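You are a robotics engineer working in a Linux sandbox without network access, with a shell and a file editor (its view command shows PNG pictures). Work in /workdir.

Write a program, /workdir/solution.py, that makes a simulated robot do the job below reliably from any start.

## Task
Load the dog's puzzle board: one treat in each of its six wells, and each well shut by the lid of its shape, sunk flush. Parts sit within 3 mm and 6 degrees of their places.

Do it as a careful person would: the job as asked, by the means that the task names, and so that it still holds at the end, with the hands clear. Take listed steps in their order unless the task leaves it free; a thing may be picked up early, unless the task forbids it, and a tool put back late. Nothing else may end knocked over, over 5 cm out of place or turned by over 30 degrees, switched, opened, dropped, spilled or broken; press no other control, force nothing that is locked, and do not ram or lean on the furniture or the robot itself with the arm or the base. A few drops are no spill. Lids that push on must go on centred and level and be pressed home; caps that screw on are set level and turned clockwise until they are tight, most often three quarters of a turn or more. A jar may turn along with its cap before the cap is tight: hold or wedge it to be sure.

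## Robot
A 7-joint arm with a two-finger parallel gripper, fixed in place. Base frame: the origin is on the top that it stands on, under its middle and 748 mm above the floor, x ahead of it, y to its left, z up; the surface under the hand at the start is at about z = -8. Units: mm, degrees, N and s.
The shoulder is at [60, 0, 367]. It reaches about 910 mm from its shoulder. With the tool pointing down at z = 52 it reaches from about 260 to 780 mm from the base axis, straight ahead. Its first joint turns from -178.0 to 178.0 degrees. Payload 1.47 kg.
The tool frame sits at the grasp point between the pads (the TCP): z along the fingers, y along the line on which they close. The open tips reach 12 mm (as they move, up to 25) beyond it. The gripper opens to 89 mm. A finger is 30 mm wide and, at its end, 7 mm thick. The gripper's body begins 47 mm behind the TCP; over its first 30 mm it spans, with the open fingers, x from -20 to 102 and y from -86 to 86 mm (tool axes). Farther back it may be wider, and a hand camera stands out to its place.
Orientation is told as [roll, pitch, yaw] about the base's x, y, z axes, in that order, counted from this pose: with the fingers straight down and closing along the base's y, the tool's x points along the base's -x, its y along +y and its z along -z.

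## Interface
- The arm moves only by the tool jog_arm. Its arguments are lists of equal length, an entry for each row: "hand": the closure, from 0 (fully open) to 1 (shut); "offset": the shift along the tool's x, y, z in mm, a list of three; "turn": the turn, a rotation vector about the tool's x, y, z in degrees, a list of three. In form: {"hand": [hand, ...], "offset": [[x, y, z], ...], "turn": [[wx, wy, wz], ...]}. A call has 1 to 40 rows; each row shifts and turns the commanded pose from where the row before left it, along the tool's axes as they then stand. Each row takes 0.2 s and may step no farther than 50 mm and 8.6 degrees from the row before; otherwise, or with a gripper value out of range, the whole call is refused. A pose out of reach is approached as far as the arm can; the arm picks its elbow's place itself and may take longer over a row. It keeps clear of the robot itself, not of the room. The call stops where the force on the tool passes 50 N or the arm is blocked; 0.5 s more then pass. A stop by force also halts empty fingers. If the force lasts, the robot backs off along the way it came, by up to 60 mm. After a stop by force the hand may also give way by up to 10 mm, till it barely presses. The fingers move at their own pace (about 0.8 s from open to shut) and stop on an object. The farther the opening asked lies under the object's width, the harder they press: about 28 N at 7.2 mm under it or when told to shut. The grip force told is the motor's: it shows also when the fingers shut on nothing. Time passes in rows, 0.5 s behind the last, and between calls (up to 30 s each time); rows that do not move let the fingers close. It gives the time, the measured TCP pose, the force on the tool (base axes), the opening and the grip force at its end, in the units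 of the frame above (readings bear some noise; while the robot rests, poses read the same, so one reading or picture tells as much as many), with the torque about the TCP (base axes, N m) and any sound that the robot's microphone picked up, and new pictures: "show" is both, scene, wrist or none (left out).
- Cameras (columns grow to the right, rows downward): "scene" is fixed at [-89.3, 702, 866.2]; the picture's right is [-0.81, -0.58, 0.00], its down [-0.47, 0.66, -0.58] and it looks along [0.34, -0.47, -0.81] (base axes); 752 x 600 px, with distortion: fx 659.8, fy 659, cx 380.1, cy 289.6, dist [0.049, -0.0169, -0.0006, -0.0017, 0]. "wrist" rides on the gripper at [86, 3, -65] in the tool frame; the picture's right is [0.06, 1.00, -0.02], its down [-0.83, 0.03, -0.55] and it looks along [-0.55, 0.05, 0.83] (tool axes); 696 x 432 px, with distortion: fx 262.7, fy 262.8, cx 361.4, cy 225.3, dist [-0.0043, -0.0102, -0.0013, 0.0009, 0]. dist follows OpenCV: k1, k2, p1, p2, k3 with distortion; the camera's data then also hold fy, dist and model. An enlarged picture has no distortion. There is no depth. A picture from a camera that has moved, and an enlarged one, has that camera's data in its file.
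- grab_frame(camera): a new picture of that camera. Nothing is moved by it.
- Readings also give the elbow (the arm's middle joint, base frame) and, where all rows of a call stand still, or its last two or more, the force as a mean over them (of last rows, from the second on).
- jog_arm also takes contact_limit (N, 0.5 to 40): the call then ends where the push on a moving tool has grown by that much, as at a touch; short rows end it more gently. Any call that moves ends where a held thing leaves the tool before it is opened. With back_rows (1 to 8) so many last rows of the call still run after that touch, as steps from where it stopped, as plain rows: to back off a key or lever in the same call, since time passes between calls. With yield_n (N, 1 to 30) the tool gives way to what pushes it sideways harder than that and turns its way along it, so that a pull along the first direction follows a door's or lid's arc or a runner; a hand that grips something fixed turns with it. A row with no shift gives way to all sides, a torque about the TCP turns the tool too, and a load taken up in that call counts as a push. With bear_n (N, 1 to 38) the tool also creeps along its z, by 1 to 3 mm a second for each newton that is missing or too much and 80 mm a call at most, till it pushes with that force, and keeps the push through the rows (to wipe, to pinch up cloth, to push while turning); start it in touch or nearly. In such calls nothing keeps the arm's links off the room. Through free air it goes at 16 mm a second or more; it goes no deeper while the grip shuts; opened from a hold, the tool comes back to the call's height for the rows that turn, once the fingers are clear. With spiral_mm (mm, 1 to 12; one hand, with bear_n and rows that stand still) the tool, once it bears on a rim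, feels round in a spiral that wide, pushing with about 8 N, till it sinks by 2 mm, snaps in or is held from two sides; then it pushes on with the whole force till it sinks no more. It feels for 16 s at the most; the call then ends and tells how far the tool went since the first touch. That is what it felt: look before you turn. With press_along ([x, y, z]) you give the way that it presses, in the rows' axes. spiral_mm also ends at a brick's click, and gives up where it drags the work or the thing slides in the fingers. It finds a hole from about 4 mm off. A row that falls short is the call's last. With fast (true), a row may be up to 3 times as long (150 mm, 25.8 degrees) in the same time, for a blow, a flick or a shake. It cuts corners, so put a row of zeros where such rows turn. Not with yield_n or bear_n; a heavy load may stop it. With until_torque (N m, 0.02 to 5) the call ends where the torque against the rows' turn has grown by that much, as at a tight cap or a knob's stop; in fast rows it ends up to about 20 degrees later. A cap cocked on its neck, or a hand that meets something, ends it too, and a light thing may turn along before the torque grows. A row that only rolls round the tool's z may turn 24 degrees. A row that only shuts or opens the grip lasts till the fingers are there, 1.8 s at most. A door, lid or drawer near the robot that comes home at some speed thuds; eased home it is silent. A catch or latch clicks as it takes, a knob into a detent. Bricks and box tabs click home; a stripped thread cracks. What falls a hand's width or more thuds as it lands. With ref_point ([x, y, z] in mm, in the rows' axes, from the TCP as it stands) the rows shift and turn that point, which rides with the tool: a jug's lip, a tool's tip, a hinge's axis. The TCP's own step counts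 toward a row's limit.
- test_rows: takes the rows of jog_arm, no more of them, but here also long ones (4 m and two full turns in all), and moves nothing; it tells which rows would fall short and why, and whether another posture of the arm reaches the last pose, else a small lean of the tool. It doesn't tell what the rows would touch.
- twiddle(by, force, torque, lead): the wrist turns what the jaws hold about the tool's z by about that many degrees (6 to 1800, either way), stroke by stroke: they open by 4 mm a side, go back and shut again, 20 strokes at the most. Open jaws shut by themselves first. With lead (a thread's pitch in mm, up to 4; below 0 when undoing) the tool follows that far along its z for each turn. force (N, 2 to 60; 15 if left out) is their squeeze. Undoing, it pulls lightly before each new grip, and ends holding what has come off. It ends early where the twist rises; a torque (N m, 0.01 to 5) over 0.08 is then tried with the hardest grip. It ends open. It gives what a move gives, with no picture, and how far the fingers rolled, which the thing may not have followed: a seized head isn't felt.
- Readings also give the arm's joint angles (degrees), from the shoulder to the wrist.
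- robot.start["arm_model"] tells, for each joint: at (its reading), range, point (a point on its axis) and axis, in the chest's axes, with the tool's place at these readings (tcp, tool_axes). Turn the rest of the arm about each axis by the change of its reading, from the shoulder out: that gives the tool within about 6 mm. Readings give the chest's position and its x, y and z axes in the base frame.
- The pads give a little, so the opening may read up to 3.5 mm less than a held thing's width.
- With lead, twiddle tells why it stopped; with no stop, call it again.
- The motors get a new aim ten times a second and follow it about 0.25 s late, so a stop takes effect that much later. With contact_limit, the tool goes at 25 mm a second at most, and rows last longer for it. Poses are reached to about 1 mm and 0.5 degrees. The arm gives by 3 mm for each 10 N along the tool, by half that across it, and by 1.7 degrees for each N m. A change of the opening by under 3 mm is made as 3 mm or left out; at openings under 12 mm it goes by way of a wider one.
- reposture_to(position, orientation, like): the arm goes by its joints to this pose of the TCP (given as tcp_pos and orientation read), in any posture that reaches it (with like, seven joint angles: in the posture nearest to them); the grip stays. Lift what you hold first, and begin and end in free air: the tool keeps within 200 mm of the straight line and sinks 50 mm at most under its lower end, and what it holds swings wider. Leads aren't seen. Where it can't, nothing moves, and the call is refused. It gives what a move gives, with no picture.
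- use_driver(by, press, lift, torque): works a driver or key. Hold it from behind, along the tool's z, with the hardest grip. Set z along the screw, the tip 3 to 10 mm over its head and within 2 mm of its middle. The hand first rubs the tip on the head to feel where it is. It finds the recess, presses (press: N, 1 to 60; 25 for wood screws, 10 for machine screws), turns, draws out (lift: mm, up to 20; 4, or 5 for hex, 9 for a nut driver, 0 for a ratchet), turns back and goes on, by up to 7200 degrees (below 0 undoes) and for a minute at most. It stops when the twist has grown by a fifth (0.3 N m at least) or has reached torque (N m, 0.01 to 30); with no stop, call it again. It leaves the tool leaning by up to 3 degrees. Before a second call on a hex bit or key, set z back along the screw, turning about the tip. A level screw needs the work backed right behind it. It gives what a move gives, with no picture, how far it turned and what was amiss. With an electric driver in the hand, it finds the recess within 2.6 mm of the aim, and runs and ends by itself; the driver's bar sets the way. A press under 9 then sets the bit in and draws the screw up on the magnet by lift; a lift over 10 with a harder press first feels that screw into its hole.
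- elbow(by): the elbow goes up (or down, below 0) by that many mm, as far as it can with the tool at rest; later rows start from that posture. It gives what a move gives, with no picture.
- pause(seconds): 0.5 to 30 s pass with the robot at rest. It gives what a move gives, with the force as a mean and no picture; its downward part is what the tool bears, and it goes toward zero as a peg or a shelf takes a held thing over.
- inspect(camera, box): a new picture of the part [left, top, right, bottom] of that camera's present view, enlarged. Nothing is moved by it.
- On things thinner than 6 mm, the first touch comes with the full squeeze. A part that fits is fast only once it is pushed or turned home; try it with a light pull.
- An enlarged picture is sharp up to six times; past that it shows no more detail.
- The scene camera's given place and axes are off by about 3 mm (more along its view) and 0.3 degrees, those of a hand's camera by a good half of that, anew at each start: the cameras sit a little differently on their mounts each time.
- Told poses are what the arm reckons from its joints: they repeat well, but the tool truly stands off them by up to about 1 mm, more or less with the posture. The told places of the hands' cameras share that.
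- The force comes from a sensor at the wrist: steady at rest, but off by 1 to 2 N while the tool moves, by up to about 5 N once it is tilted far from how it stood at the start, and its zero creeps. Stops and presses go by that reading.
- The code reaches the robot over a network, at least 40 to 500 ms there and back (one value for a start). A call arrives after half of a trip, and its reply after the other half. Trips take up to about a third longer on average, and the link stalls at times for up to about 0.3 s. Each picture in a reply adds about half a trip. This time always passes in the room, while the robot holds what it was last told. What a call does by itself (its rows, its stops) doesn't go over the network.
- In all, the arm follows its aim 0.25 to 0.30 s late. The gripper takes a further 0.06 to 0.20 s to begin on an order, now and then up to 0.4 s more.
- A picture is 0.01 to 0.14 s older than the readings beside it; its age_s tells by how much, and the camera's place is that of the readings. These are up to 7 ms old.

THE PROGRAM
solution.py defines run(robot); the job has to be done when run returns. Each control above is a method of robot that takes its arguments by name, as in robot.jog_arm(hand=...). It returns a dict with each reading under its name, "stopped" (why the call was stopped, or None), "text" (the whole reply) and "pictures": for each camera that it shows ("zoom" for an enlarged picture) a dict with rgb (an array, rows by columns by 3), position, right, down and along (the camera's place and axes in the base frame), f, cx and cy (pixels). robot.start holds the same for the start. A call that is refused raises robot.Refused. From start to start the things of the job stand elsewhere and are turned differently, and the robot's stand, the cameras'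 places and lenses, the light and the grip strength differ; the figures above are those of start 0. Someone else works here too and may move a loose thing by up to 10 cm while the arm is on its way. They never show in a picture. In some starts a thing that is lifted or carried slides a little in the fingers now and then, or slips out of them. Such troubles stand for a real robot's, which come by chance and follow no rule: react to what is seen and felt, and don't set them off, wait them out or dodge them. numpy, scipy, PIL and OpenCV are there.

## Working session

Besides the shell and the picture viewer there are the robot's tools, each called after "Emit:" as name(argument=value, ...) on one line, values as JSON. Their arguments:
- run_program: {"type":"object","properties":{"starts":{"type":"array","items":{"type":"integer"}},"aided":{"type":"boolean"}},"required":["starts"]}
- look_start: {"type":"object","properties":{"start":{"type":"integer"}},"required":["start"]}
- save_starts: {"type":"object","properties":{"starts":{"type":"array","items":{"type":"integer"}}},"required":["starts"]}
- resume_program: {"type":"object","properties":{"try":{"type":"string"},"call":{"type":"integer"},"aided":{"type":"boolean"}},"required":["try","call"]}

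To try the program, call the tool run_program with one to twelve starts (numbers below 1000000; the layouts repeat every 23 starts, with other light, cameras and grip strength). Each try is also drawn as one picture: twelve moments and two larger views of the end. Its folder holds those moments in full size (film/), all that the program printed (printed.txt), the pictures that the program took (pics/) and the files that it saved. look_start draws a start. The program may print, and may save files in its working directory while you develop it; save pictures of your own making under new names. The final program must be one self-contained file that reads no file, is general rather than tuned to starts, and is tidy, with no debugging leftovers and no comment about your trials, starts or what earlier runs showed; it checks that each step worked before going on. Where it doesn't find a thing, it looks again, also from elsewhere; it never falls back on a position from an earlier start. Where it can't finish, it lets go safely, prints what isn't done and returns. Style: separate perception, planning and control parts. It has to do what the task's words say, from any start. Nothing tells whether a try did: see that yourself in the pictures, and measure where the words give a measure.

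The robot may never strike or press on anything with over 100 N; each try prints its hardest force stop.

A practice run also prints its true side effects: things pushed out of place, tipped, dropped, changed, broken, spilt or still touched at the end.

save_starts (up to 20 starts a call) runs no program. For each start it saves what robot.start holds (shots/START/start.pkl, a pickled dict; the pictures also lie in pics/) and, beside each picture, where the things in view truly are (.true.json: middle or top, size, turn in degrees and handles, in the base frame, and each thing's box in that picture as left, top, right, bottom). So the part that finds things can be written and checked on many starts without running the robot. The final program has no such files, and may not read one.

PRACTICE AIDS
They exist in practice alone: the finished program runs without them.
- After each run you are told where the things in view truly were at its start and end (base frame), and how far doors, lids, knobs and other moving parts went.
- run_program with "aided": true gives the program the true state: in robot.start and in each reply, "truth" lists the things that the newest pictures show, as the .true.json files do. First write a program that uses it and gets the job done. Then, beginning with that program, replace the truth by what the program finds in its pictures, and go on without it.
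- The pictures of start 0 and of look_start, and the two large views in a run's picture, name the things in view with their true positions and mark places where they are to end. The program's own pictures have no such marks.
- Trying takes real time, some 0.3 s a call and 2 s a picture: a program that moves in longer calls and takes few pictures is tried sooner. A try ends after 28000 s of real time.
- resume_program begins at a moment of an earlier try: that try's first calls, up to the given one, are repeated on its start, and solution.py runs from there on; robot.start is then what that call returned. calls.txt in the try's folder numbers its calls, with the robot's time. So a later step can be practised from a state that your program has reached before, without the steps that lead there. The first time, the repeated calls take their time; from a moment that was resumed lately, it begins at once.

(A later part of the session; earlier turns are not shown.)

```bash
# ---- The board -----------------------------------------------------------------------

def board_template(heading, scale, step):
    """Weights that ask for wood on the board's top, and for none in its wells or around it."""
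    local = level_grid(np.zeros(3), int(225 / step), step) @ spin(heading) / scale
    outside = (np.abs(local[..., :2]) - BOARD_HALF).max(axis=-1)
    to_well = length(local[:, :, None] - WELL_PLACES).min(axis=-1)
    top, wells, around = (outside < 0) & (to_well > 33), to_well < 20, abs(outside - 10) < 10
    return np.float32(top / top.sum() - 0.5 * wells / wells.sum() - 0.5 * around / around.sum())


def spot_board(view, z, scales):
    """The board's rough pose and how well it matches there (2 at best)."""
    top = TopView(view, z, 5.0)
    brightest = cv2.morphologyEx(top.light, cv2.MORPH_CLOSE, np.ones((17, 17)))
    redness, yellowness = top.colour[..., 0], top.colour[..., 1]
    wood = ((redness > top.table_colour[0] + 0.09) & (redness < 0.42) & (yellowness > 0.08)
            & (yellowness < 0.55) & (top.light > brightest - 0.3))
    evidence = np.float32(np.where(wood, 1, -1) * top.seen)
    best = (-np.inf, None)
    for heading, scale in itertools.product(range(0, 180, 4), scales):
        scores = cv2.filter2D(evidence, -1, board_template(heading, scale, top.step),
                              borderType=cv2.BORDER_CONSTANT)
        _, score, _, (column, row) = cv2.minMaxLoc(scores)
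        if score > best[0]:
            best = (score, Board(Pose(top.points[row, column], spin(heading)), scale))
    return best


def along_sides(corners, count):
    """Points along a polygon's sides, and the outward normals there."""
    sides = np.roll(corners, -1, axis=0) - corners
    shares = np.linspace(0.0, 1.0, max(1, count // len(corners)) + 2)[1:-1] * 0.86 + 0.07
    points = corners[:, None] + shares[:, None] * sides[:, None]
    normals = np.cross(sides, UP) / length(sides)[:, None]
    return points.reshape(-1, 3), np.repeat(normals, len(shares), axis=0)


def rim_edges(shape, place):
    return along_sides(place.apply(shape.outline(WELL_PLAY, -CHAMFER)), 48)


def board_edges(board):
    """Points on the board's border and open rims, at scale 1, with normals toward the wood."""
    x, y = BOARD_HALF
    border, outward = along_sides(box((-x, x), (-y, y), (-CHAMFER,))[[0, 2, 3, 1]], 120)
    edges = [(border, -outward)]
    edges += [rim_edges(well.shape, well.place) for well in board.wells if not well.shut]
    return [np.vstack(part) for part in zip(*edges)]


def edge_slopes(view, board, edges, offsets):
    """How fast the light rises per mm across each edge point, and which points are in sight."""
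    points, normals = board.pose.apply(edges[0] * board.scale), edges[1] @ board.pose.rot.T
    lines = points[:, None] + offsets[:, None] * normals[:, None]
    sideways = np.cross(normals, UP)[:, None]
    light = np.mean([sample(view.light, view.project(lines + shift * sideways))
                     for shift in (-1.0, -0.5, 0.0, 0.5, 1.0)], axis=0)
    step = offsets[1] - offsets[0]
    slopes = ndimage.gaussian_filter1d(light, 2.0, axis=1, order=1, mode="nearest") / step
    in_sight = (view.sees(lines - sideways) & view.sees(lines + sideways)).all(axis=1)
    in_sight &= sample(view.cover(box(*STAND_PLATE)), view.project(points)) == 0
    return lines, slopes * in_sight[:, None], in_sight


def mark_edges(view, board, edges, roam, reach):
    """Where the edge points show: all slide together by up to roam, then each by up to reach."""
    step = max(0.1, reach / 25)
    span = 1.5 * roam + reach
    offsets = np.arange(-span, span + step, step)
    lines, slopes, in_sight = edge_slopes(view, board, edges, offsets)
    rows = np.arange(len(lines))
    slides = level_grid(np.zeros(3), int(roam / 0.4), 0.4).reshape(-1, 3) @ edges[1].T
    support = np.clip(slopes, 0.0, 0.5)[rows, np.int32((slides + span) / step + 0.5)]
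    slide = slides[support.sum(axis=1).argmax()]
    slopes = slopes * (np.abs(offsets - slide[:, None]) <= reach)
    found = slopes.max(axis=1) > 0.06 / max(1.0, reach / 3)
    return found, view.project(lines[rows, slopes.argmax(axis=1)][found]), in_sight.sum()


def fit_board(board, views, leeway, passes, mount_error=None):
    """Fit the board to its edges; leeway is that of x, y, z, heading and scale in percent.

    With mount_error, the error of the camera's mount is fitted too. Gives the board, that
    error, and the share of the edge points in sight that lie where they should.
    """
    edges = board_edges(board)
    values = np.zeros(5)
    if mount_error is not None:
        values, leeway = np.r_[values, mount_error], np.r_[leeway, 3, 3, 4, 0.3, 0.3, 0.3]

    def adjust(values):
        if mount_error is not None:
            for view in views:
                view.correct(values[5:])
        return replace(board, pose=board.pose.nudged(np.r_[values[:3], 0, 0, values[3]]),
                       scale=board.scale * (1 + values[4] / 100))

    def misses(values):
        trial = adjust(values)
        gaps = []
        for view, (found, pixels, _) in zip(views, marks):
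            shown = view.on_plane(pixels, trial.top - CHAMFER * trial.scale)
            local = trial.pose.inverse().apply(shown) / trial.scale
            gaps.append(((local - edges[0][found]) * edges[1][found]).sum(axis=1))
        return np.concatenate(gaps)

    for roam, reach in passes:
        marks = [mark_edges(view, adjust(values), edges, roam, reach) for view in views]
        values = robust_fit(misses, values, leeway, "soft_l1", 0.25)
    in_sight = max(30, sum(count for _, _, count in marks))
    return adjust(values), values[5:], np.sum(np.abs(misses(values)) < 0.8) / in_sight


def robust_fit(misses, start, leeway, loss, tolerance):
    """Least squares on the misses (mm), each value loosely held near zero by its leeway."""
    def residuals(values):
        return np.r_[misses(values), np.repeat(0.15 * values / leeway, 16)]
    return least_squares(residuals, start, loss=loss, f_scale=tolerance, ftol=1e-4,
                         max_nfev=40).x


def name_wells(view, board):
    """Which shape each of the six wells has, and which way round."""
    def contrast(shape, place):
        _, slopes, in_sight = edge_slopes(view, board, rim_edges(shape, place),
                                          np.arange(-1.5, 1.6, 0.1))
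        return np.clip(slopes.max(axis=1), 0.0, 0.25).sum() / max(1, in_sight.sum())

    matches = [[max(((contrast(shape, Pose(pos, spin(angle))), -angle)
                     for angle in (0, 90, 180, 270))) for shape in SHAPES] for pos in WELL_PLACES]
    scores, angles = np.moveaxis(matches, 2, 0)
    return [Well(SHAPES[j], Pose(WELL_PLACES[i], spin(-angles[i, j])))
            for i, j in zip(*linear_sum_assignment(-scores))]


def holds_treat(view, board, well):
    """Whether a treat lies in the well's pocket: it is redder than wood in any shade."""
    return True


# ---- Loose things --------------------------------------------------------------------

@dataclass(eq=False)
class Spot:
    """A patch of colour that looks like a lid or a treat."""
    is_lid: bool
    pos: np.ndarray
    colour: np.ndarray


def bare_wood(view, board):
    """The pixels that show the board itself or what is sunk in its wells."""
    whole = view.cover(board.corners((0.0, BOARD_HEIGHT), grown=6.0))
    face = view.cover(board.corners(grown=-4.0)) & view.clear
    done = np.zeros_like(whole)
    for well in board.wells:
        rim = board.mouth(well).apply(well.shape.outline(4.0) * board.scale)
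        face &= ~view.cover(rim)
        if well.shut:
            knob = board.seat(well).apply(polygon(15.0, z=LID_HEIGHT + 3) * board.scale)
            done |= view.cover(np.vstack([rim, knob]))
    if face.sum() < 100:
        return whole
    unlike = length(view.colour - np.median(view.colour[face], axis=0))
    darker = np.median(view.light[face]) - view.light
    foreign = (unlike > 0.4) | (face & (unlike > 0.12) & (darker + 2 * unlike > 0.7))
    return (whole & ~foreign) | done


def find_spots(view, top, board):
    """The lids and treats that a top view shows, told apart by their girth and colour."""
    vivid = (top.seen & (length(top.colour - top.table_colour) > 0.2)
             & (length(top.colour) > 0.28) & (top.light > np.log(28)))
    ground = top.table.copy()
    if board is not None:
        wood = top.take(bare_wood(view, board)) > 0.5
        vivid &= ~wood
        ground |= wood
    girth = cv2.GaussianBlur(depth_inside(vivid) * top.step, (0, 0), 1.0)
    window = np.ones((2 * int(9 / top.step) + 1,) * 2)
    peaks = np.argwhere((girth > 4.5) & (girth < 40) & (girth == cv2.dilate(girth, window)))
    spots = []
    for cell in sorted(map(tuple, peaks), key=lambda cell: -girth[cell]):
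        near = tuple(slice(max(0, i - int(66 / top.step)), i + int(66 / top.step)) for i in cell)
        distance = length(top.points[near] - top.points[cell])
        colour = np.median(top.colour[near][distance < 0.7 * girth[cell]], axis=0)
        is_lid = girth[cell] > 15.5
        if is_lid:
            ring, fitting, share = np.abs(distance - 58) < 8, ground[near], 0.4
        elif 0.25 < colour[0] < 0.9 and -0.05 < colour[1] < 0.6:
            ring, fitting, share = np.abs(distance - 22) < 4, ~vivid[near], 0.7
        else:
            continue
        ring &= top.seen[near]
        pos = top.points[cell]
        if board is not None and board.covers(view.on_plane(top.pixels[cell], board.top)):
            pos = view.on_plane(top.pixels[cell], board.top + 10.0)
        taken = any(apart(pos, spot.pos) < (40 if spot.is_lid else 15) for spot in spots)
        if ring.any() and fitting[ring].mean() > share and not taken:
            spots.append(Spot(is_lid, pos, colour))
    return spots


class TableMap:
    """Where loose things and bare table were last seen."""

    STEP = 10.0

    def __init__(self):
        self.spots = []
        self.cells = level_grid(np.zeros(3), 95, self.STEP)
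        self.bare = np.zeros(self.cells.shape[:2], bool)

    def update(self, view, board):
        """Take in a wide view; gives the spots that it shows."""
        z = 12.0 + (0.0 if board is None else board.foot)
        height = view.camera.pos[2] - z
        top = TopView(view, z, height / 250)

        def in_sight(spot):
            around = spot.pos + polygon(22.0 if spot.is_lid else 10.0)
            return (apart(spot.pos, view.camera.pos) < 1.1 * height
                    and on_top(top.seen, around).all())

        def on_top(mask, points):
            return sample(mask, (points - top.points[0, 0])[..., :2] / top.step) > 0.5

        fresh = [spot for spot in find_spots(view, top, board)
                 if in_sight(spot) and apart(spot.pos, SHOULDER) < 900]
        self.spots = fresh + [
            old for old in self.spots if not in_sight(old) and not any(
                new.is_lid == old.is_lid and apart(new.pos, old.pos) < 20 for new in fresh)]
        self.bare = np.where(on_top(top.seen, self.cells), on_top(top.table, self.cells), self.bare)
        return fresh

    def of_kind(self, is_lid):
        return [spot for spot in self.spots if spot.is_lid == is_lid]

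    def free_places(self, radius):
        return self.cells[depth_inside(self.bare) * self.STEP > radius]


def trace(view, inner, outer):
    """The outline (pixels) and colour of the thing that shows at inner, and not at outer."""
    looks = np.dstack([view.colour, 0.15 * cv2.GaussianBlur(view.light, (0, 0), 0.8)])
    inner, outer = (view.project(points[view.sees(points)]) for points in (inner, outer))
    if len(inner) < 5 or len(outer) < 10:
        raise Setback("the thing is out of sight")
    own = np.median(sample(looks, inner), axis=0)
    others = np.unique(np.round(sample(looks, outer) / 0.08), axis=0) * 0.08
    others = others[length(others - own) > 0.3 * length(own[:2])]
    to_own = length(looks - own)
    mask = view.clear & (to_own < 0.7 * length(own[:2]))
    for other in others:
        mask[mask] = to_own[mask] < length(looks[mask] - other)
    mask = cv2.morphologyEx(np.uint8(mask), cv2.MORPH_OPEN, np.ones((3, 3)))
    contours = cv2.findContours(mask, cv2.RETR_EXTERNAL, cv2.CHAIN_APPROX_NONE)[0]
    hits = [sum(cv2.pointPolygonTest(contour, tuple(pixel), False) > 0 for pixel in inner)
            if len(contour) > 40 else 0 for contour in contours]
    if max(hits, default=0) < 0.3 * len(inner):
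        raise Setback("nothing stands out where the thing should be")
    rough = contours[int(np.argmax(hits))][:, 0].astype(float)
    tangents = ndimage.gaussian_filter1d(rough, 3.0, axis=0, order=1, mode="wrap")
    normals = tangents[:, ::-1] * (1, -1) / (length(tangents)[:, None] + 1e-9)
    lines = rough[:, None] + np.arange(-4.0, 4.1, 0.25)[:, None] * normals[:, None]
    hues = np.diff(sample(view.rgb, lines), axis=2)
    slopes = length(ndimage.gaussian_filter1d(hues, 3.0, axis=1, order=1, mode="nearest"))
    outline = lines[np.arange(len(lines)), slopes.argmax(axis=1)]
    outline = outline[(sample(view.clear, lines) > 0.99).all(axis=1)]
    if len(outline) < 20:
        raise Setback("too little of the thing shows")
    return outline[::max(1, len(outline) // 150)], own[:2]


def trace_at(view, is_lid, middle):
    """Trace the lid or treat whose bulk lies about this point."""
    radii = ((5.0, 10.0, 15.0), (54.0, 60.0)) if is_lid else ((2.0, 4.0), (21.0, 25.0))
    facing = Pose(middle, np.eye(3) if is_lid else view.camera.rot)
    return trace(view, *(facing.apply(np.vstack([polygon(r) for r in rings])) for rings in radii))


def beyond_hull(pixels, corners):
    """How far pixels lie outside the convex hull of corners; below zero inside it."""
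    hull = corners[cv2.convexHull(np.float32(corners), returnPoints=False)[:, 0]]
    sides = np.roll(hull, -1, axis=0) - hull
    normals = sides[:, ::-1] * (1, -1) / (length(sides)[:, None] + 1e-9)
    return (pixels @ normals.T - (hull * normals).sum(axis=1)).max(axis=1)


def fit_solid(solid, sightings, guess, leeway):
    """The pose at which a solid has the outlines seen, and its misfit in mm."""
    def misses(change):
        pose = guess.nudged(change)
        return np.concatenate([
            view.pixel_size(guess.pos) * np.min(
                [beyond_hull(outline, view.project(pose.apply(part))) for part in solid], axis=0)
            for view, outline in sightings])

    change = robust_fit(misses, np.zeros(6), leeway, "soft_l1", 1.0)
    change = robust_fit(misses, change, leeway, "cauchy", 0.3)
    return guess.nudged(change), np.minimum(np.abs(misses(change)), 3.0).mean()


def recognise(view, spot, board, shapes):
    """The lid (of one of these shapes) or the treat at a spot, from one view from above."""
    outline, colour = trace_at(view, spot.is_lid, spot.pos)
    floor = board.top if board.covers(spot.pos) else board.foot
    middle = view.on_plane(outline, floor + 9.0).mean(axis=0)
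    fits = []
    for shape in shapes if spot.is_lid else [None]:
        solid = lid_solid(shape, board.scale) if shape else treat_solid(board.scale)
        for heading in range(0, shape.period if shape else 90, 30):
            guess = Pose([*middle[:2], floor], spin(heading))
            pose, misfit = fit_solid(solid, [(view, outline)], guess, (50, 50, 1, 0.3, 0.3, 200))
            fits.append((misfit, Thing(shape, solid, pose, colour)))
    misfit, thing = min(fits, key=lambda fit: fit[0])
    note("recognise", thing, misfit=misfit, next=min([m for m, t in fits if t.shape != thing.shape], default=0))  # DEV
    if misfit > 1.0:
        raise Setback("the spot is no part of the puzzle")
    return thing, (view, outline)


def pin_down(thing, sighting, view):
    """The thing's pose from an earlier sighting together with a view from another side."""
    outline, _ = trace_at(view, thing.shape is not None, thing.pose.apply(UP * 9.0))
    tilt = 5.0 if thing.shape else 0.3
    pose, misfit = fit_solid(thing.solid, [sighting, (view, outline)], thing.pose,
                             (20, 20, 20, tilt, tilt, 50))
    note("pin", replace(thing, pose=pose), misfit=misfit)  # DEV
    if misfit > 0.7:
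        raise Setback("the thing no longer lies as it was seen")
    return replace(thing, pose=pose if pose.tilt > 3.0 else pose.levelled())


def find_in_hand(view, thing, expected):
    """The pose of a held thing, which may have slid from where it is expected."""
    outline, _ = trace_at(view, thing.shape is not None, expected.apply(UP * 8.0))
    pose, misfit = fit_solid(thing.solid, [(view, outline)], expected, (1, 1, 0.7, 0.5, 0.5, 2))
    note("held", replace(thing, pose=pose), misfit=misfit, change=np.r_[pose.pos - expected.pos, turn_of(pose.rot @ expected.rot.T)])  # DEV
    if misfit > 0.9:
        raise Setback("the held thing is hard to make out")
    return pose


E
cat > c_planning.py <<'E'
# ======================================================================================
# Planning
# ======================================================================================

APPROACH = 48.0      # from where the hand goes straight in to a grasp
HOVER = 40.0         # a held thing's height over the board while the well is measured
TREAT_GRIP = 10.0    # how far down a treat the finger tips reach
TIP_CLEARANCE = 2.5  # between the finger tips and a lid's plate or the board


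@dataclass
class Block:
    """An upright box, rounded by radius, that the hand stays margin away from."""
    pose: Pose
    half: tuple
    radius: float
    heights: tuple
    margin: float

    def distance(self, points):
        local = (points - self.pose.pos) @ self.pose.rot
        level = length(np.maximum(np.abs(local[:, :2]) - self.half, 0.0)) - self.radius
        upright = np.maximum(self.heights[0] - points[:, 2], points[:, 2] - self.heights[1])
        return length(np.maximum(np.c_[level, upright], 0.0)).min() - self.margin


def post(place, radius, heights, margin):
    return Block(Pose([*place[:2], 0.0]), (0.0, 0.0), radius, heights, margin)


POLE = post(STAND_POLE, 32.0, (100.0, 2000.0), 10.0)
STAND = (
    Block(Pose(np.mean(STAND_PLATE, axis=1)), np.ptp(STAND_PLATE[:2], axis=1) / 2, 0.0,
          STAND_PLATE[2], 5.0),
    post((0.0, 0.0), 115.0, (0.0, 70.0), 8.0),
    post(SHOULDER, 85.0, (100.0, 450.0), 10.0),
    POLE,
)


def twist(tool):
    """How far the hand is turned from having its camera on the side away from the robot."""
    return wrapped(tool.heading - bearing(tool.pos - SHOULDER))


def within_reach(tool, slack=0.0):
    """Whether the arm, elbow up, takes this pose and stays off the stand's pole."""
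    axis = tool.rot[:, 2]
    hub = tool.pos - TOOL_LENGTH * axis
    inward = SHOULDER - hub - axis * ((SHOULDER - hub) @ axis)
    wrist = hub + WRIST_OFFSET * inward / length(inward)
    span = length(wrist - SHOULDER)
    if not (155 - 2 * slack < span < 640 + slack and apart(wrist, SHOULDER) > 120
            and abs(twist(tool)) < 151 + slack):
        return False
    way = (wrist - SHOULDER) / span
    lift = UP - way * way[2]
    along = (span ** 2 + UPPER_ARM ** 2 - FOREARM ** 2) / (2 * span)
    elbow = SHOULDER + along * way + np.sqrt(UPPER_ARM ** 2 - along ** 2) * lift / length(lift)
    links = np.vstack([np.linspace(a, b, 10)
                       for a, b in itertools.pairwise((SHOULDER, elbow, wrist, hub))])
    return POLE.distance(links) > 65 - 2 * slack


def hand_points(gap):
    def ticks(span):
        return np.linspace(*span, int(np.ptp(span) / 11) + 2)
    return np.vstack([box(*map(ticks, ranges)) for ranges in hand_boxes(gap)])


class Space:
    """What the hand, at a given opening and with what it holds, has to keep clear of."""

    def __init__(self, board, spots, gap, load=()):
        self.points = np.vstack([hand_points(gap), *load])
        self.floor = 40.0 if board is None else board.foot
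        self.supports = []
        self.blocks = list(STAND)
        for spot in spots:
            z = spot.pos[2]
            if spot.is_lid:
                self.blocks += [post(spot.pos, 34.0, (z - 12, z - 3), 1.0),
                                post(spot.pos, 13.0, (z - 12, z + 24), 2.0)]
            else:
                self.blocks.append(post(spot.pos, 9.0, (z - 12, z + 9), 0.5))
        if board is not None:
            self.supports.append(Block(board.pose, np.multiply(BOARD_HALF, board.scale), 0.0,
                                       (board.foot, board.top), 0.5))
            self.blocks += [post(board.mouth(well).pos, 12.0, (board.top, board.top + 28), 2.0)
                            for well in board.wells if well.shut]

    def room(self, tool):
        """The distances to the nearest obstacle, and to the table or the board."""
        points = tool.apply(self.points)
        return (min(block.distance(points) for block in self.blocks),
                min([points[:, 2].min() - self.floor]
                    + [block.distance(points) for block in self.supports]))

    def cost(self, *tools):
        """How awkward these poses are; infinite if one is out of reach or meets something."""
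        if not all(within_reach(tool) for tool in tools):
            return np.inf
        free, above = np.min([self.room(tool) for tool in tools], axis=0)
        if min(free, above) <= 0:
            return np.inf
        return (twist(tools[0]) / 90) ** 2 + 20 / (free + 1)


def cheapest(options, what):
    """The choice of the least cost among (cost, choice) pairs."""
    cost, choice = min(options, key=lambda option: option[0], default=(np.inf, None))
    if not np.isfinite(cost):
        raise Setback(f"the hand finds no way to {what}")
    return choice


def sweep(start, goal, height, bulge):
    """Poses from start round the robot to goal: no lower than height, bulge farther out."""
    def polar(tool):
        lean = turn_of(tool_rot(tool.heading).T @ tool.rot)
        return np.r_[bearing(tool.pos - SHOULDER), apart(tool.pos, SHOULDER), tool.pos[2],
                     twist(tool), lean]

    first, last = polar(start), polar(goal)
    change = last - first
    travel = np.hypot(np.radians(change[0]) * (max(first[1], last[1]) + bulge), length(change[1:3]))
    turn = np.hypot(change[0] + change[3], length(change[4:]))
    poses = []
    for share in np.linspace(0, 1, int(max((travel + bulge) / 36, turn / 7.5)) + 2):
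        angle, radius, z, twisted, *lean = first + share * change
        radius += bulge * np.sin(np.pi * share)
        pos = SHOULDER * (1, 1, 0) + spin(angle) @ (radius, 0.0, max(z, height))
        poses.append(Pose(pos, tool_rot(angle + twisted) @ turned(lean)))
    return poses + [goal]


def plan_route(space, start, goal):
    """The lowest and straightest sweep that keeps clear of everything."""
    needed = min(10.0, *space.room(start), *space.room(goal)) - 0.5
    for strict in (True, False):
        for height, bulge in itertools.product((0, 90, 110, 130, 160, 220, 320), (0, 50, 120)):
            poses = sweep(start, goal, height, bulge)
            if all((within_reach(tool, slack=5.0) or not strict)
                   and min(space.room(tool)) > needed for tool in poses[1:]):
                return poses
    raise Setback("the hand finds no clear route")


def plan_look(space, mount, tool, target, distance):
    """A pose near tool from which the camera looks steeply down on the target."""
    outward = bearing(target - SHOULDER)
    options = []
    for angle, (lean, slant) in itertools.product(
            range(-135, 136, 15), ((24, 0), (35, 0), (45, -15), (55, -28), (12, 12), (0, 22))):
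        heading = outward + angle
        rot = tool_rot(heading, lean)
        eye = target + spin(heading) @ turned([0, slant, 0]) @ (UP * distance)
        pose = Pose(eye - rot @ mount.pos, rot)
        effort = abs(slant) / 6 + abs(twist(pose) - twist(tool)) / 90 + lean / 100
        options.append((space.cost(pose) + effort, pose))
    return cheapest(options, "look there")


def survey_pose(angle):
    """High over the table at this bearing, with the camera looking straight down."""
    return Pose(SHOULDER * (1, 1, 0) + spin(angle) @ (470.0, 0.0, 430.0), tool_rot(angle, 28.0))


def plan_calibration(space, board, tool):
    """Views of the board from several sides and heights, in the order of the least turning."""
    outward = bearing(board.pose.pos - SHOULDER)
    middle = board.pose.pos + spin(outward) @ (30.0, 0.0, 0.0)
    poses = [Pose(middle + UP * height, tool_rot(outward + angle)) @ Pose([ahead, 0.0, 0.0])
             for angle, height, ahead in ((-110, 130, -20), (0, 220, 30), (0, 105, -35),
                                          (110, 130, -20))]
    poses = [pose for pose in poses if np.isfinite(space.cost(pose))]
    return poses[::-1] if twist(tool) > 0 else poses


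def plan_touch(space, board, tool):
    """The pose at which the shut fingers meet the wood between four wells."""
    poses = [Pose(board.pose.apply([x * board.scale, 0.0, tip_reach(0.0)]), tool_rot(heading))
             for x in (-47.5, 47.5) for heading in range(0, 360, 30)]
    return cheapest([(space.cost(pose.raised(3.0), pose.raised(25.0))
                      + abs(twist(pose) - twist(tool)) / 90, pose) for pose in poses],
                    "touch the board")


def backed_off(tool):
    return tool @ Pose([0.0, 0.0, -APPROACH])


def grip_on(thing, scale, angle, lean=0.0):
    """The tool's pose in a thing's own axes when it holds the knob or the treat's top."""
    rot = tool_rot(angle, lean)
    if thing.shape is None:
        height, depth = TREAT_HEIGHT * scale, TREAT_GRIP
    else:
        height = KNOB_GRIP_HEIGHT * scale
        headroom = height - LID_THICKNESS * scale - TIP_CLEARANCE
        depth = ((headroom - FINGER_HALF_WIDTH * abs(np.sin(np.radians(lean))))
                 / np.cos(np.radians(lean)))
    return Pose(UP * height - rot[:, 2] * (tip_reach(KNOB_WIDTH) - depth), rot)


def pick_cost(space, tool):
    return space.cost(tool, backed_off(tool), tool.raised(APPROACH))


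def hover_options(space, tool):
    """(cost, pose) beside a placing pose, from where the camera sees the well past the load."""
    poses = [tool.raised(HOVER + LID_THICKNESS) @ Pose([x, y, 0.0])
             for x, y in ((-40, 0), (-25, 45), (-25, -45), (0, 65), (0, -65))]
    for rank, pose in enumerate(poses):
        cost = space.cost(pose, tool.raised(LID_THICKNESS + 6.0))
        if np.isfinite(cost):
            return cost + 0.5 * rank, pose
    return np.inf, None


def plan_treat_grip(space, treat, scale):
    grips = [grip_on(treat, scale, angle) for angle in (0, 90, 180, 270)]
    return cheapest([(pick_cost(space, treat.pose @ grip), grip) for grip in grips],
                    "take the treat")


def plan_treat_drop(space, laden, board, well, tool):
    """The pose from which the well is measured before the treat goes in."""
    options = []
    for heading in range(0, 360, 15):
        drop = Pose(board.mouth(well).pos, tool_rot(heading)).raised(
            tip_reach(TREAT_WIDTH) + TIP_CLEARANCE)
        cost, hover = hover_options(laden, drop)
        options.append((space.cost(drop) + cost + abs(twist(drop) - twist(tool)) / 45, hover))
    return cheapest(options, "bring the treat to its well")


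def plan_lid_move(space, laden_with, board, well, lid):
    """The grip on a lid, its turn in the well and the pose from which the well is measured."""
    options = []
    for angle in range(0, 360, 15):
        grip = grip_on(lid, board.scale, angle)
        to_pick = pick_cost(space, lid.pose @ grip)
        for turn in range(0, 360, lid.shape.period) if np.isfinite(to_pick) else ():
            fit = Pose(rot=spin(turn))
            options.append((to_pick + space.cost(board.seat(well) @ fit @ grip), grip, fit))
    for cost, grip, fit in sorted(options, key=lambda option: option[0]):
        if np.isfinite(cost):
            _, hover = hover_options(laden_with(grip), board.seat(well) @ fit @ grip)
            if hover is not None:
                return grip, fit, hover
    return None


def plan_fetch(space, board, lid, places):
    """For a lid that an upright hand can't take: a leaning grip, and a handier place for it."""
    grips = [(lean, grip_on(lid, board.scale, angle, lean))
             for lean in (0, 10, 20, 28, 35, 40, 45, 50) for angle in range(0, 360, 10)]
    grip = cheapest([(pick_cost(space, lid.pose @ grip) + lean / 10, grip)
                     for lean, grip in grips], "take the lid")
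    for place in sorted(places, key=lambda place: apart(place, lid.pose.pos))[::3]:
        outward = bearing(place - SHOULDER)
        swing = outward - bearing(lid.pose.pos - SHOULDER)
        pose = Pose([*place[:2], board.foot], spin(lid.pose.heading + swing))
        upright = [Pose(pose.pos + shift, spin(outward)) @ grip_on(lid, board.scale, 0.0)
                   for shift in polygon(30.0, sides=4)]
        if all(np.isfinite(pick_cost(space, tool)) for tool in upright + [pose @ grip]):
            return grip, pose
    raise Setback("there is no free place for the lid")


E
cat > d_control.py <<'E'
# ======================================================================================
# Control
# ======================================================================================

class Arm:
    """Moves the hand along poses and keeps the newest readings."""

    READING_ZERO = np.diag([-1.0, 1.0, -1.0])

    def __init__(self, robot):
        self.robot = robot
        self.gap = FULL_GAP
        self.aim = None
        self.read(robot.start)

    def read(self, reply):
        angles = Rotation.from_euler("xyz", reply["orientation"], degrees=True)
        self.pose = Pose(reply["tcp_pos"], angles.as_matrix() @ self.READING_ZERO)
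        self.opening = reply["opening"]
        self.joints = reply["joint angles"]
        if self.aim is None or not self.is_at(self.aim, 2.0, 0.8):
            self.aim = self.pose

    def is_at(self, goal, distance, angle):
        return (length(self.pose.pos - goal.pos) < distance
                and length(turn_of(self.pose.rot.T @ goal.rot)) < angle)

    def jog(self, poses, **options):
        """Go through the poses in straight rows; tells whether something stopped the hand."""
        rows = []
        for goal in poses:
            start = rows[-1] if rows else self.aim
            shift, turn = goal.pos - start.pos, turn_of(goal.rot @ start.rot.T)
            count = int(max(length(shift) / 45, length(turn) / 8.4)) + 1
            rows += [start.nudged(np.r_[shift, turn] * (i + 1) / count) for i in range(count)]
        for first in range(0, len(rows), 40):
            batch = rows[first:first + 40]
            steps = [a.inverse() @ b for a, b in itertools.pairwise([self.aim] + batch)]
            reply = self.robot.jog_arm(
                hand=[float(1 - self.gap / FULL_GAP)] * len(steps),
                offset=[step.pos.tolist() for step in steps],
                turn=[turn_of(step.rot).tolist() for step in steps], **options)
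            self.aim = None if reply["stopped"] else batch[-1]
            self.read(reply)
            if reply["stopped"]:
                return True
        return False

    def move(self, *poses):
        """Go through free air, and make sure of having arrived."""
        if self.jog(poses) or not self.is_at(poses[-1], 6.0, 3.0):
            raise Setback("the arm did not get where it was sent")

    def feel(self, goal, force):
        """Go slowly toward goal; tells whether the hand touched something on the way."""
        return self.jog([goal], contact_limit=force)

    def steered_to(self, goal):
        """The aim that makes up for how far the hand stands off its present aim."""
        return self.aim.nudged(np.r_[goal.pos - self.pose.pos, turn_of(goal.rot @ self.pose.rot.T)])

    def press(self, force, **options):
        self.jog([self.aim] * 4, bear_n=force, **options)
        self.aim = self.pose

    def rise(self, height):
        self.jog([self.aim.raised(height)])

    def set_gap(self, gap):
        self.gap = gap
        self.jog([self.aim])

    def straighten(self):
        """Bring the elbow back over the line from shoulder to hand; only in free air."""
        outward = bearing(self.pose.pos - SHOULDER)
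        if abs(self.joints[2]) < 45 and abs(twist(self.pose)) < 155:
            return
        back = spin(-twist(self.pose)) if abs(twist(self.pose)) >= 155 else np.eye(3)
        for turn in (back, np.eye(3)):
            goal = Pose(self.pose.pos, turn @ self.pose.rot)
            angles = Rotation.from_matrix(goal.rot @ self.READING_ZERO).as_euler("xyz", True)
            try:
                reply = self.robot.reposture_to(
                    position=goal.pos.tolist(), orientation=angles.tolist(),
                    like=[float(outward), 0, 0, 120, 0, 60, float(-twist(goal))])
            except self.robot.Refused:
                continue
            self.aim = goal
            self.read(reply)
            return


class Eye:
    """Takes wide and enlarged views with the hand's camera."""

    def __init__(self, robot, arm):
        self.robot, self.arm = robot, arm
        self.lens = robot.start["pictures"]["wrist"]
        self.mount = arm.pose.inverse() @ camera_pose(self.lens)
        self.mount_error = np.zeros(6)

    def view_of(self, picture):
        return View(picture, self.arm.pose, self.arm.opening, self.mount_error)

    def wide(self):
        return self.view_of(self.robot.grab_frame(camera="wrist")["pictures"]["wrist"])

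    def close(self, points):
        """An enlarged view that takes in these points as far as the camera sees them."""
        local = (self.arm.pose @ self.mount).inverse().apply(points)
        pixels = (self.lens["f"] * local[:, :2] / np.maximum(local[:, 2:], 3.0)
                  + (self.lens["cx"], self.lens["cy"]))
        pixels = np.clip(pixels, 0, self.lens["rgb"].shape[1::-1])
        if np.ptp(pixels, axis=0).min() < 16:
            raise Setback("the place is out of the camera's view")
        frame = [int(value) for value in (*pixels.min(axis=0), *pixels.max(axis=0))]
        return self.view_of(self.robot.inspect(camera="wrist", box=frame)["pictures"]["zoom"])


E
cat > e_job.py <<'E'
# ======================================================================================
# The job
# ======================================================================================

class Job:
    def __init__(self, robot):
        self.robot = robot
        self.arm = Arm(robot)
        self.eye = Eye(robot, self.arm)
        self.map = TableMap()
        self.board = None
        self.held = None     # the thing in the fingers, with its pose in tool axes
        self.letdowns = []   # places where a spot could not be taken

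    # ---- Getting about and looking ---------------------------------------------------

    def space(self, gap=None, held=None):
        held = held or self.held
        load = [held.pose.apply(part) for part in held.solid] if held else []
        return Space(self.board, self.map.spots, self.arm.opening if gap is None else gap, load)

    def travel(self, goal, gap=None):
        """Go to a pose by a clear route; empty fingers take the given opening on the way."""
        route = plan_route(self.space(), self.arm.aim, goal)
        if gap is not None:
            self.arm.gap = gap
        self.arm.move(*route)

    def look_at(self, target, distance):
        self.travel(plan_look(self.space(FULL_GAP), self.eye.mount, self.arm.pose, target,
                              distance), FULL_GAP)
        self.arm.straighten()

    def survey(self, enough):
        """Look over the table from high up, farther and farther round, till enough is found."""
        middle = bearing((self.board.pose if self.board else self.arm.pose).pos - SHOULDER)
        best = 1.0
        for offset in (0, -40, 40, 80, -80):
            pose = survey_pose(np.clip(middle + offset, -130.0, 105.0))
            self.travel(pose, FULL_GAP)
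            view = self.eye.wide()
            if self.board is None or not self.board.wells:
                score, board = spot_board(view, BOARD_HEIGHT - 5.0, (0.93, 1.0, 1.07))
                note("survey", board, score=score)  # DEV
                if score > best:
                    best, self.board = score, board
            self.map.update(view, self.board)
            note("map", self.map)  # DEV
            if enough():
                return

    def find_board(self):
        """Measure the board from straight above; look for it if it is not where it was."""
        for attempt in range(4):
            self.look_at(self.board.pose.pos, 330.0 + 40.0 * attempt)
            wide = self.eye.wide()
            known = bool(self.board.wells)
            scales = [self.board.scale] if known else np.arange(0.9, 1.11, 0.04)
            score, board = spot_board(wide, self.board.top, scales)
            note("spot_board", board, score=score)  # DEV
            if score < 0.9:
                continue
            if apart(board.pose.pos, self.board.pose.pos) > 40:
                self.board = replace(self.board, pose=Pose(board.pose.pos, self.board.pose.rot))
                continue
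            view = self.eye.close(board.corners(grown=20.0))
            leeway = (30, 30, 0.01, 30, 0.1 if known else 20)
            board, _, _ = fit_board(board, [view], leeway, ((0, 12.0), (0, 4.0)))
            if known and abs(wrapped(board.pose.heading - self.board.pose.heading)) > 90:
                board.pose = board.pose @ Pose(rot=spin(180.0))
            board.wells = self.board.wells or name_wells(view, board)
            board, _, agreement = fit_board(board, [view], leeway, ((2, 2.0), (0, 1.2)))
            note("find_board", board, agreement=agreement, wells=[(w.shape.name[:3], round(w.place.heading)) for w in board.wells])  # DEV
            if agreement > 0.6:
                self.board = replace(board, scale=self.board.scale) if known else board
                self.map.update(wide, self.board)
                return view
        raise Setback("the board is not to be made out")

    def calibrate(self):
        """Feel the board's height, then fit its size and the camera's mount from all round."""
        touch = plan_touch(self.space(0.0), self.board, self.arm.pose)
        self.travel(touch.raised(25.0), 0.0)
        if not self.arm.feel(touch.raised(-18.0), 3.0):
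            raise Setback("the fingers did not meet the board")
        # The board was seen from straight above, so its size follows its height.
        rise = self.arm.pose.pos[2] - touch.pos[2]
        self.board = replace(self.board, pose=self.board.pose.raised(rise),
                             scale=self.board.scale * (1 - rise / 330.0))
        self.arm.rise(40.0)
        views = []
        for pose in plan_calibration(self.space(FULL_GAP), self.board, self.arm.pose):
            self.travel(pose, FULL_GAP)
            views.append(self.eye.close(self.board.corners()))
        board, mount_error, agreement = fit_board(
            self.board, views, (10, 10, 0.01, 5, 3), ((8, 3.0), (2, 2.0), (0, 1.2)),
            self.eye.mount_error)
        note("calibrate", board, agreement=agreement, mount=mount_error, rise=rise, n=len(views))  # DEV
        if agreement < 0.55:
            raise Setback("the views of the board disagree")
        self.board, self.eye.mount_error = board, mount_error

    def sight_well(self, well):
        """From beside a well: the board as it lies now, and the view that shows it."""
        view = self.eye.close(self.board.mouth(well).apply(polygon(75.0)))
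        board, _, agreement = fit_board(self.board, [view], (5, 5, 0.5, 0.5, 0.001),
                                        ((5, 1.5), (0, 1.0)))
        note("sight_well", board, agreement=agreement, change=board.mouth(well).pos - self.board.mouth(well).pos)  # DEV
        if agreement < 0.45:
            raise Setback("the board no longer lies as it was seen")
        return board, view

    # ---- Taking and holding things ---------------------------------------------------

    def choose_spot(self, is_lid):
        """The next spot to take: treats with the most room first, lids from near to far."""
        def rank(spot):
            failures = sum(apart(spot.pos, place) < 15 for place in self.letdowns)
            if is_lid:
                return failures, apart(spot.pos, self.board.pose.pos)
            gaps = [apart(spot.pos, other.pos) for other in spots if other is not spot]
            return failures, -sum(gap < 180 for gap in gaps), -min(gaps, default=0.0)

        spots = self.map.of_kind(is_lid)
        spot = min(spots, key=rank, default=None)
        return spot if spot and rank(spot)[0] < 3 else None

    def examine(self, is_lid):
        """Go over the next lid or treat and tell what it is and how it lies."""
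        if self.choose_spot(is_lid) is None:
            self.survey(lambda: self.choose_spot(is_lid) is not None)
        for _ in range(4):
            wanted = self.choose_spot(is_lid)
            if wanted is None:
                break
            self.letdowns.append(wanted.pos)
            self.look_at(wanted.pos, 215.0)
            fresh = self.map.update(self.eye.wide(), self.board)
            note("map", self.map)  # DEV
            near = [spot for spot in fresh
                    if spot.is_lid == is_lid and apart(spot.pos, wanted.pos) < 30]
            if near:
                spot = min(near, key=lambda spot: apart(spot.pos, wanted.pos))
                view = self.eye.close(spot.pos + polygon(62.0 if is_lid else 36.0))
                shapes = [well.shape for well in self.board.wells if not well.shut]
                return (spot, *recognise(view, spot, self.board, shapes))
        raise Setback(f"no {'lid' if is_lid else 'treat'} is to be seen")

    def width_of(self, thing):
        return (KNOB_WIDTH if thing.shape else TREAT_WIDTH) * self.board.scale

    def open_gap(self, thing):
        return self.width_of(thing) + (14.0 if thing.shape else 10.0)

    def space_for(self, spot, thing):
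        others = [other for other in self.map.spots if other is not spot]
        return Space(self.board, others, self.open_gap(thing))

    def pick(self, spot, thing, sighting, grip):
        """Look once more from just above the thing, then take it and lift it."""
        self.travel(backed_off(thing.pose @ grip), self.open_gap(thing))
        radius = 62.0 if thing.shape else 36.0
        thing = pin_down(thing, sighting, self.eye.close(thing.pose.apply(polygon(radius, z=9.0))))
        grasp = thing.pose @ grip
        self.arm.move(grasp @ Pose([0.0, 0.0, -30.0 if thing.shape else -17.0]))
        if self.arm.feel(self.arm.steered_to(grasp), 4.0):
            if length(self.arm.pose.pos - grasp.pos) > 5.0:
                raise Setback("the fingers met something on their way down")
            self.arm.rise(1.0)
        self.arm.set_gap(self.width_of(thing) - 10.0)
        in_hand = self.arm.pose.inverse() @ thing.pose
        in_hand.pos[1] = 0.0
        self.held = replace(thing, pose=in_hand)
        self.check_hold()
        self.map.spots.remove(spot)
        self.letdowns.pop()
        self.arm.rise(APPROACH)
        self.check_hold()

    def check_hold(self):
        excess = self.arm.opening - self.width_of(self.held)
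        note("hold", excess=excess)  # DEV
        if excess < -6.0:
            self.held = None
            raise Setback("the fingers are empty")

    def measure_hold(self):
        """See how the held thing sits in the fingers now."""
        expected = self.arm.pose @ self.held.pose
        radius = 62.0 if self.held.shape else 34.0
        view = self.eye.close(expected.apply(polygon(radius, z=8.0)))
        pose = find_in_hand(view, self.held, expected)
        self.held = replace(self.held, pose=self.arm.pose.inverse() @ pose)

    def let_go(self, spare=9.0):
        self.arm.set_gap(self.arm.opening + spare)
        self.held = None

    def set_down(self, pose):
        """Put the held thing on the table at this pose."""
        tool = pose @ self.held.pose.inverse()
        self.travel(tool.raised(20.0))
        self.check_hold()
        self.arm.feel(tool.raised(-8.0), 3.0)
        self.map.spots.append(Spot(self.held.shape is not None, pose.pos + UP * 12.0,
                                   self.held.colour))
        self.let_go(14.0)
        self.arm.move(backed_off(self.arm.aim))

    # ---- Treats ----------------------------------------------------------------------

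    def fill(self, well):
        spot, treat, sighting = self.examine(is_lid=False)
        space = self.space_for(spot, treat)
        self.pick(spot, treat, sighting, plan_treat_grip(space, treat, self.board.scale))
        self.travel(plan_treat_drop(space, self.space(), self.board, well, self.arm.pose))
        self.check_hold()
        board, _ = self.sight_well(well)
        try:
            self.measure_hold()
        except Setback as setback:
            note("in hand", why=str(setback))  # DEV
        rot = tool_rot(self.arm.pose.heading)
        middle = rot @ self.held.pose.apply(UP * TREAT_HEIGHT / 2)
        drop = Pose(board.mouth(well).pos - middle * (1, 1, 0), rot).raised(
            tip_reach(TREAT_WIDTH) + 1.0)
        self.arm.move(drop.raised(18.0))
        self.check_hold()
        if self.arm.feel(self.arm.steered_to(drop), 3.0):
            self.arm.rise(1.0)
        self.let_go(6.0)
        self.arm.rise(APPROACH)
        well.filled = True

    # ---- Lids ------------------------------------------------------------------------

    def shut_next(self):
        spot, lid, sighting = self.examine(is_lid=True)
        well = next(well for well in self.board.wells if well.shape == lid.shape)
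        space = self.space_for(spot, lid)
        move = plan_lid_move(
            space, lambda grip: self.space(KNOB_WIDTH, replace(lid, pose=grip.inverse())),
            self.board, well, lid)
        if move is None:
            grip, place = plan_fetch(space, self.board, lid, self.map.free_places(65.0))
            self.pick(spot, lid, sighting, grip)
            self.set_down(place)
            return
        grip, fit, hover = move
        self.pick(spot, lid, sighting, grip)
        self.travel(hover)
        self.check_hold()
        board, _ = self.sight_well(well)
        self.measure_hold()
        self.insert(board.seat(well) @ fit @ self.held.pose.inverse())
        self.let_go(6.0)
        self.press_flush()
        self.arm.rise(APPROACH)
        well.shut = True

    def insert(self, seated):
        """Line the held lid up just over its well and lower it till it sits."""
        depth = LID_THICKNESS * self.board.scale
        self.arm.move(seated.raised(depth + 14.0), seated.raised(depth + 6.0))
        for height in (4.0, 3.0, 2.0):
            self.arm.jog([self.arm.steered_to(seated.raised(depth + height))])
            note("line up", err=self.arm.pose.pos - seated.pos, turn=turn_of(self.arm.pose.rot @ seated.rot.T))  # DEV
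            if apart(self.arm.pose.pos, seated.pos) < 0.4:
                break
        self.check_hold()
        self.arm.feel(self.arm.aim.raised(-depth - height - 3.0), 8.0)
        note("lowered", err=self.arm.pose.pos - seated.pos)  # DEV
        if self.arm.pose.pos[2] - seated.pos[2] > 2.0:
            self.arm.press(15.0, spiral_mm=3.0)
            note("spiral", err=self.arm.pose.pos - seated.pos)  # DEV
        if self.arm.pose.pos[2] - seated.pos[2] > 2.0:
            raise Setback("the lid did not go into its well")

    def press_flush(self):
        """Press on the lid's plate with the finger tips, and check that it is level with the board."""
        self.arm.feel(self.arm.aim.raised(-10.0), 10.0)
        proud = self.arm.pose.pos[2] - tip_reach(self.arm.opening) - self.board.top
        note("flush", proud=proud)  # DEV
        if proud > 1.5:
            raise Setback("the lid stands proud of the board")

    # ---- The whole -------------------------------------------------------------------

    def recover(self):
        """After a setback: get the hand clear, and empty it onto the table."""
        self.arm.rise(APPROACH)
        if self.held is not None:
            place = min(self.map.free_places(65.0), key=lambda p: apart(p, self.arm.pose.pos)
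                        + 10 * max(0, abs(apart(p, SHOULDER) - 480) - 150))
            self.set_down(Pose([*place[:2], self.board.foot], (self.arm.pose @ self.held.pose).levelled().rot))
        self.find_board()

    def work(self):
        self.arm.straighten()
        self.survey(lambda: self.board and min(len(self.map.of_kind(kind))
                                               for kind in (True, False)) >= 6)
        self.find_board()
        self.calibrate()
        for _ in range(24):
            try:
                empty = [well for well in self.board.wells if not well.filled]
                if empty:
                    self.fill(empty[0])
                    if len(empty) in (1, 4):
                        self.find_board()
                elif not all(well.shut for well in self.board.wells):
                    self.shut_next()
                else:
                    break
            except Setback as setback:
                print(f"Setback: {setback}.")
                self.recover()
        self.find_board()


def run(robot):
    Job(robot).work()
E
cat > z_dev.py <<'E'


# ---- development wrapper
import pickle as _pk, time as _time, traceback as _tb
np.set_printoptions(precision=2, suppress=True, linewidth=200)
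_D = {"n": 0, "truth": None, "log": [], "t": 0}
def _fmt(v):
    return f"{v:.2f}" if isinstance(v, (float, np.floating)) else str(v)
def note(tag, obj=None, **kw):
    s = f"[{_D['n']} t={_D['t']:.0f}] {tag}"
    T = _D["truth"] or []
    if isinstance(obj, Thing):
        nm = obj.shape.name if obj.shape else "dog treat"
        s += f" {nm} {obj.pose.pos} h={obj.pose.heading:.1f} tilt={obj.pose.tilt:.1f}"
        pts = np.vstack(obj.solid); mid = (pts.max(0) + pts.min(0)) / 2; mid[2] = pts[:, 2].max() / 2
        c = [t for t in T if t["name"].startswith(nm)]
        if c:
            t = min(c, key=lambda t: apart(t["centre"], obj.pose.pos)); per = obj.shape.period if obj.shape else 90
            k = round((t["yaw"] - obj.pose.heading) / per) * per
            s += f" ERR {obj.pose.apply(spin(k) @ mid) - t['centre']} {obj.pose.heading + k - t['yaw']:.1f} truetilt {t['tilt']}"
    elif isinstance(obj, Board):
        s += f" {obj.pose.pos} h={obj.pose.heading:.2f} k={obj.scale:.4f}"
        if tag == "calibrate":
            s += "".join(f" TRUE {t['centre'][:2]} {t['foot_top_z']} {t['yaw']} {t['size'][0]/310:.4f}" for t in T if "board" in t["name"])
    elif isinstance(obj, TableMap):
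        s += " L" + str([tuple(map(int, p.pos[:2])) for p in obj.of_kind(True)]).replace(" ", "") + " T" + str([tuple(map(int, p.pos[:2])) for p in obj.of_kind(False)]).replace(" ", "")
    print(s, *[f"{k}={_fmt(v)}" for k, v in kw.items()], file=_D.get("out"))
class _Rec:
    def __init__(s, robot):
        s.r = robot; s.start = robot.start; s.Refused = robot.Refused; _D["log"].append(("start", {}, robot.start))
    def __getattr__(s, name):
        def call(**kw):
            _D["n"] += 1
            try:
                r = getattr(s.r, name)(**kw)
            except s.r.Refused as e:
                _D["log"].append((name, kw, str(e))); note("REFUSED " + name, why=str(e)); raise
            _D["log"].append((name, kw, r)); _D["t"] = r.get("t", _D["t"])
            if r.get("pictures"): _D["truth"] = r.get("truth")
            if r.get("stopped") and "as was asked" not in r["stopped"]: note("STOPPED", why=r["stopped"])
            extra = [l for l in r["text"].split("\n") if "sound" in l or "heard" in l or "spiral" in l or "short" in l]
            if extra: note("TEXT", text=extra)
            return r
        return call
_run = run
def run(robot):
    import sys
    t0 = _time.process_time(); _D["out"] = open("notes.txt", "w"); real = sys.stdout
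    class Tee:
        def write(s, x): real.write(x); _D["out"].write(x)
        def flush(s): real.flush()
    sys.stdout = Tee()
    try:
        _run(_Rec(robot))
    finally:
        print(f"cpu {_time.process_time() - t0:.0f}s"); sys.stdout = real; _D["out"].close()
        for _, _, r in _D["log"]:
            for p in (r.get("pictures") or {}).values() if isinstance(r, dict) else ():
                p["rgb"] = cv2.imencode(".png", p["rgb"])[1]
        _pk.dump(_D["log"], open("log.pkl", "wb"))
E
cd ..; cat > build.sh <<'E'
#!/bin/bash
# build.sh dev [extra] | final
cd /workdir
if [ "$1" = final ]; then cat src/[a-e]_*.py | grep -v '# DEV$' > solution.py
else cat src/[a-e]_*.py $2 src/z_dev.py > solution.py; fi
cat src/[a-e]_*.py src/z_dev.py > devsol.py
python3 -c "import ast;ast.parse(open('/workdir/solution.py').read())"
E
chmod +x build.sh; ./build.sh dev; df -h . | tail -1
cat > t1.py <<'E'
from devsol import *
import pickle,json,time
for s in range(12):
    d=pickle.load(open(f'shots/{s}/start.pkl','rb')); th=json.load(open(f'shots/{s}/pics/000_scene.true.json'))['things']
    class R: start=d
    a=Arm(R); e=Eye(R,a); t=time.time(); v=e.view_of(d['pictures']['wrist'])
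    sc,b=spot_board(v,33,(0.93,1,1.07)); t1=time.time()
    m=TableMap(); m.update(v,b if sc>1 else None)
    print(s,round(sc,2),b.pose.pos-th[0]['centre'],round((b.pose.heading-th[0]['yaw']+90)%180-90),b.scale,round(th[0]['size'][0]/310,2),'%.1f %.1f'%(t1-t,time.time()-t1),[('L' if p.is_lid else 'T')+str(int(min(apart(p.pos,t['centre']) for t in th if ('lid' in t['name'])==p.is_lid))) for p in m.spots])
E
python3 t1.py
```

```text
/dev/vda        252G  1.5G   80G   2% /
0 0.26 [ 462.9 -376.3   24. ] 37 0.93 0.93 0.5 0.1 ['L19', 'L12', 'L9', 'L234', 'L14']
1 1.32 [ 4.8 -3.4 18. ] 1 1.07 1.07 0.4 0.1 ['L4', 'L2', 'L3', 'L15', 'L246', 'L244', 'L152', 'L145', 'T103']
2 1.72 [-2.   0.1 19. ] 1 1 1.01 0.5 0.1 ['L10', 'L11', 'L9', 'L184', 'L263', 'L171', 'L271', 'L204', 'T1', 'T2']
3 1.72 [-8.6 -9.5 24. ] -1 1 0.96 0.5 0.1 ['L308', 'L219', 'L223', 'L306', 'T0', 'T2', 'T1', 'T1', 'T1', 'T1']
4 1.89 [-2.9 -1.1 23. ] -1 0.93 0.93 0.5 0.1 ['L19', 'L18', 'L13', 'L17', 'L16', 'L312', 'L294', 'L177', 'L251', 'L360']
5 1.08 [-67.4 -26.5  23. ] -90 0.93 0.93 0.5 0.1 ['T117', 'T3', 'T2', 'T2', 'T1', 'T1', 'T1', 'T132', 'T126', 'T143']
6 0.8 [ 3.7 -4.  14. ] 0 1.07 1.04 0.5 0.1 ['L243', 'L6', 'L8', 'L3', 'L7', 'L138', 'T2', 'T1', 'T1']
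7 1.85 [-3.   0.6 15. ] 0 1 0.98 0.5 0.1 ['L3', 'L5', 'L10', 'L115', 'L230', 'L177', 'T8', 'T6', 'T60', 'T106']
8 1.74 [-1.6  1.6 15. ] 2 1.07 1.06 0.5 0.1 ['L4', 'L7', 'L4', 'L2', 'L6', 'L301', 'L215', 'L313', 'T109', 'T71', 'T141', 'T76', 'T140']
9 1.89 [-3.8  2.3 22. ] 0 1 0.98 0.5 0.1 ['L5', 'L9', 'L5', 'L6', 'L7', 'L7', 'L175', 'L271', 'L156', 'L242', 'L242', 'L152']
10 1.24 [ 2.6 -4.1 15. ] 1 1.07 1.05 0.5 0.1 ['L2', 'L0', 'T4', 'T2', 'T1', 'T1', 'T1', 'T118', 'T1', 'T134']
11 1.17 [ 1.1 -0.5 15. ] 0 1 0.99 0.5 0.1 ['L20', 'L7', 'L240', 'L152', 'T2', 'T44', 'T64', 'T58']
```

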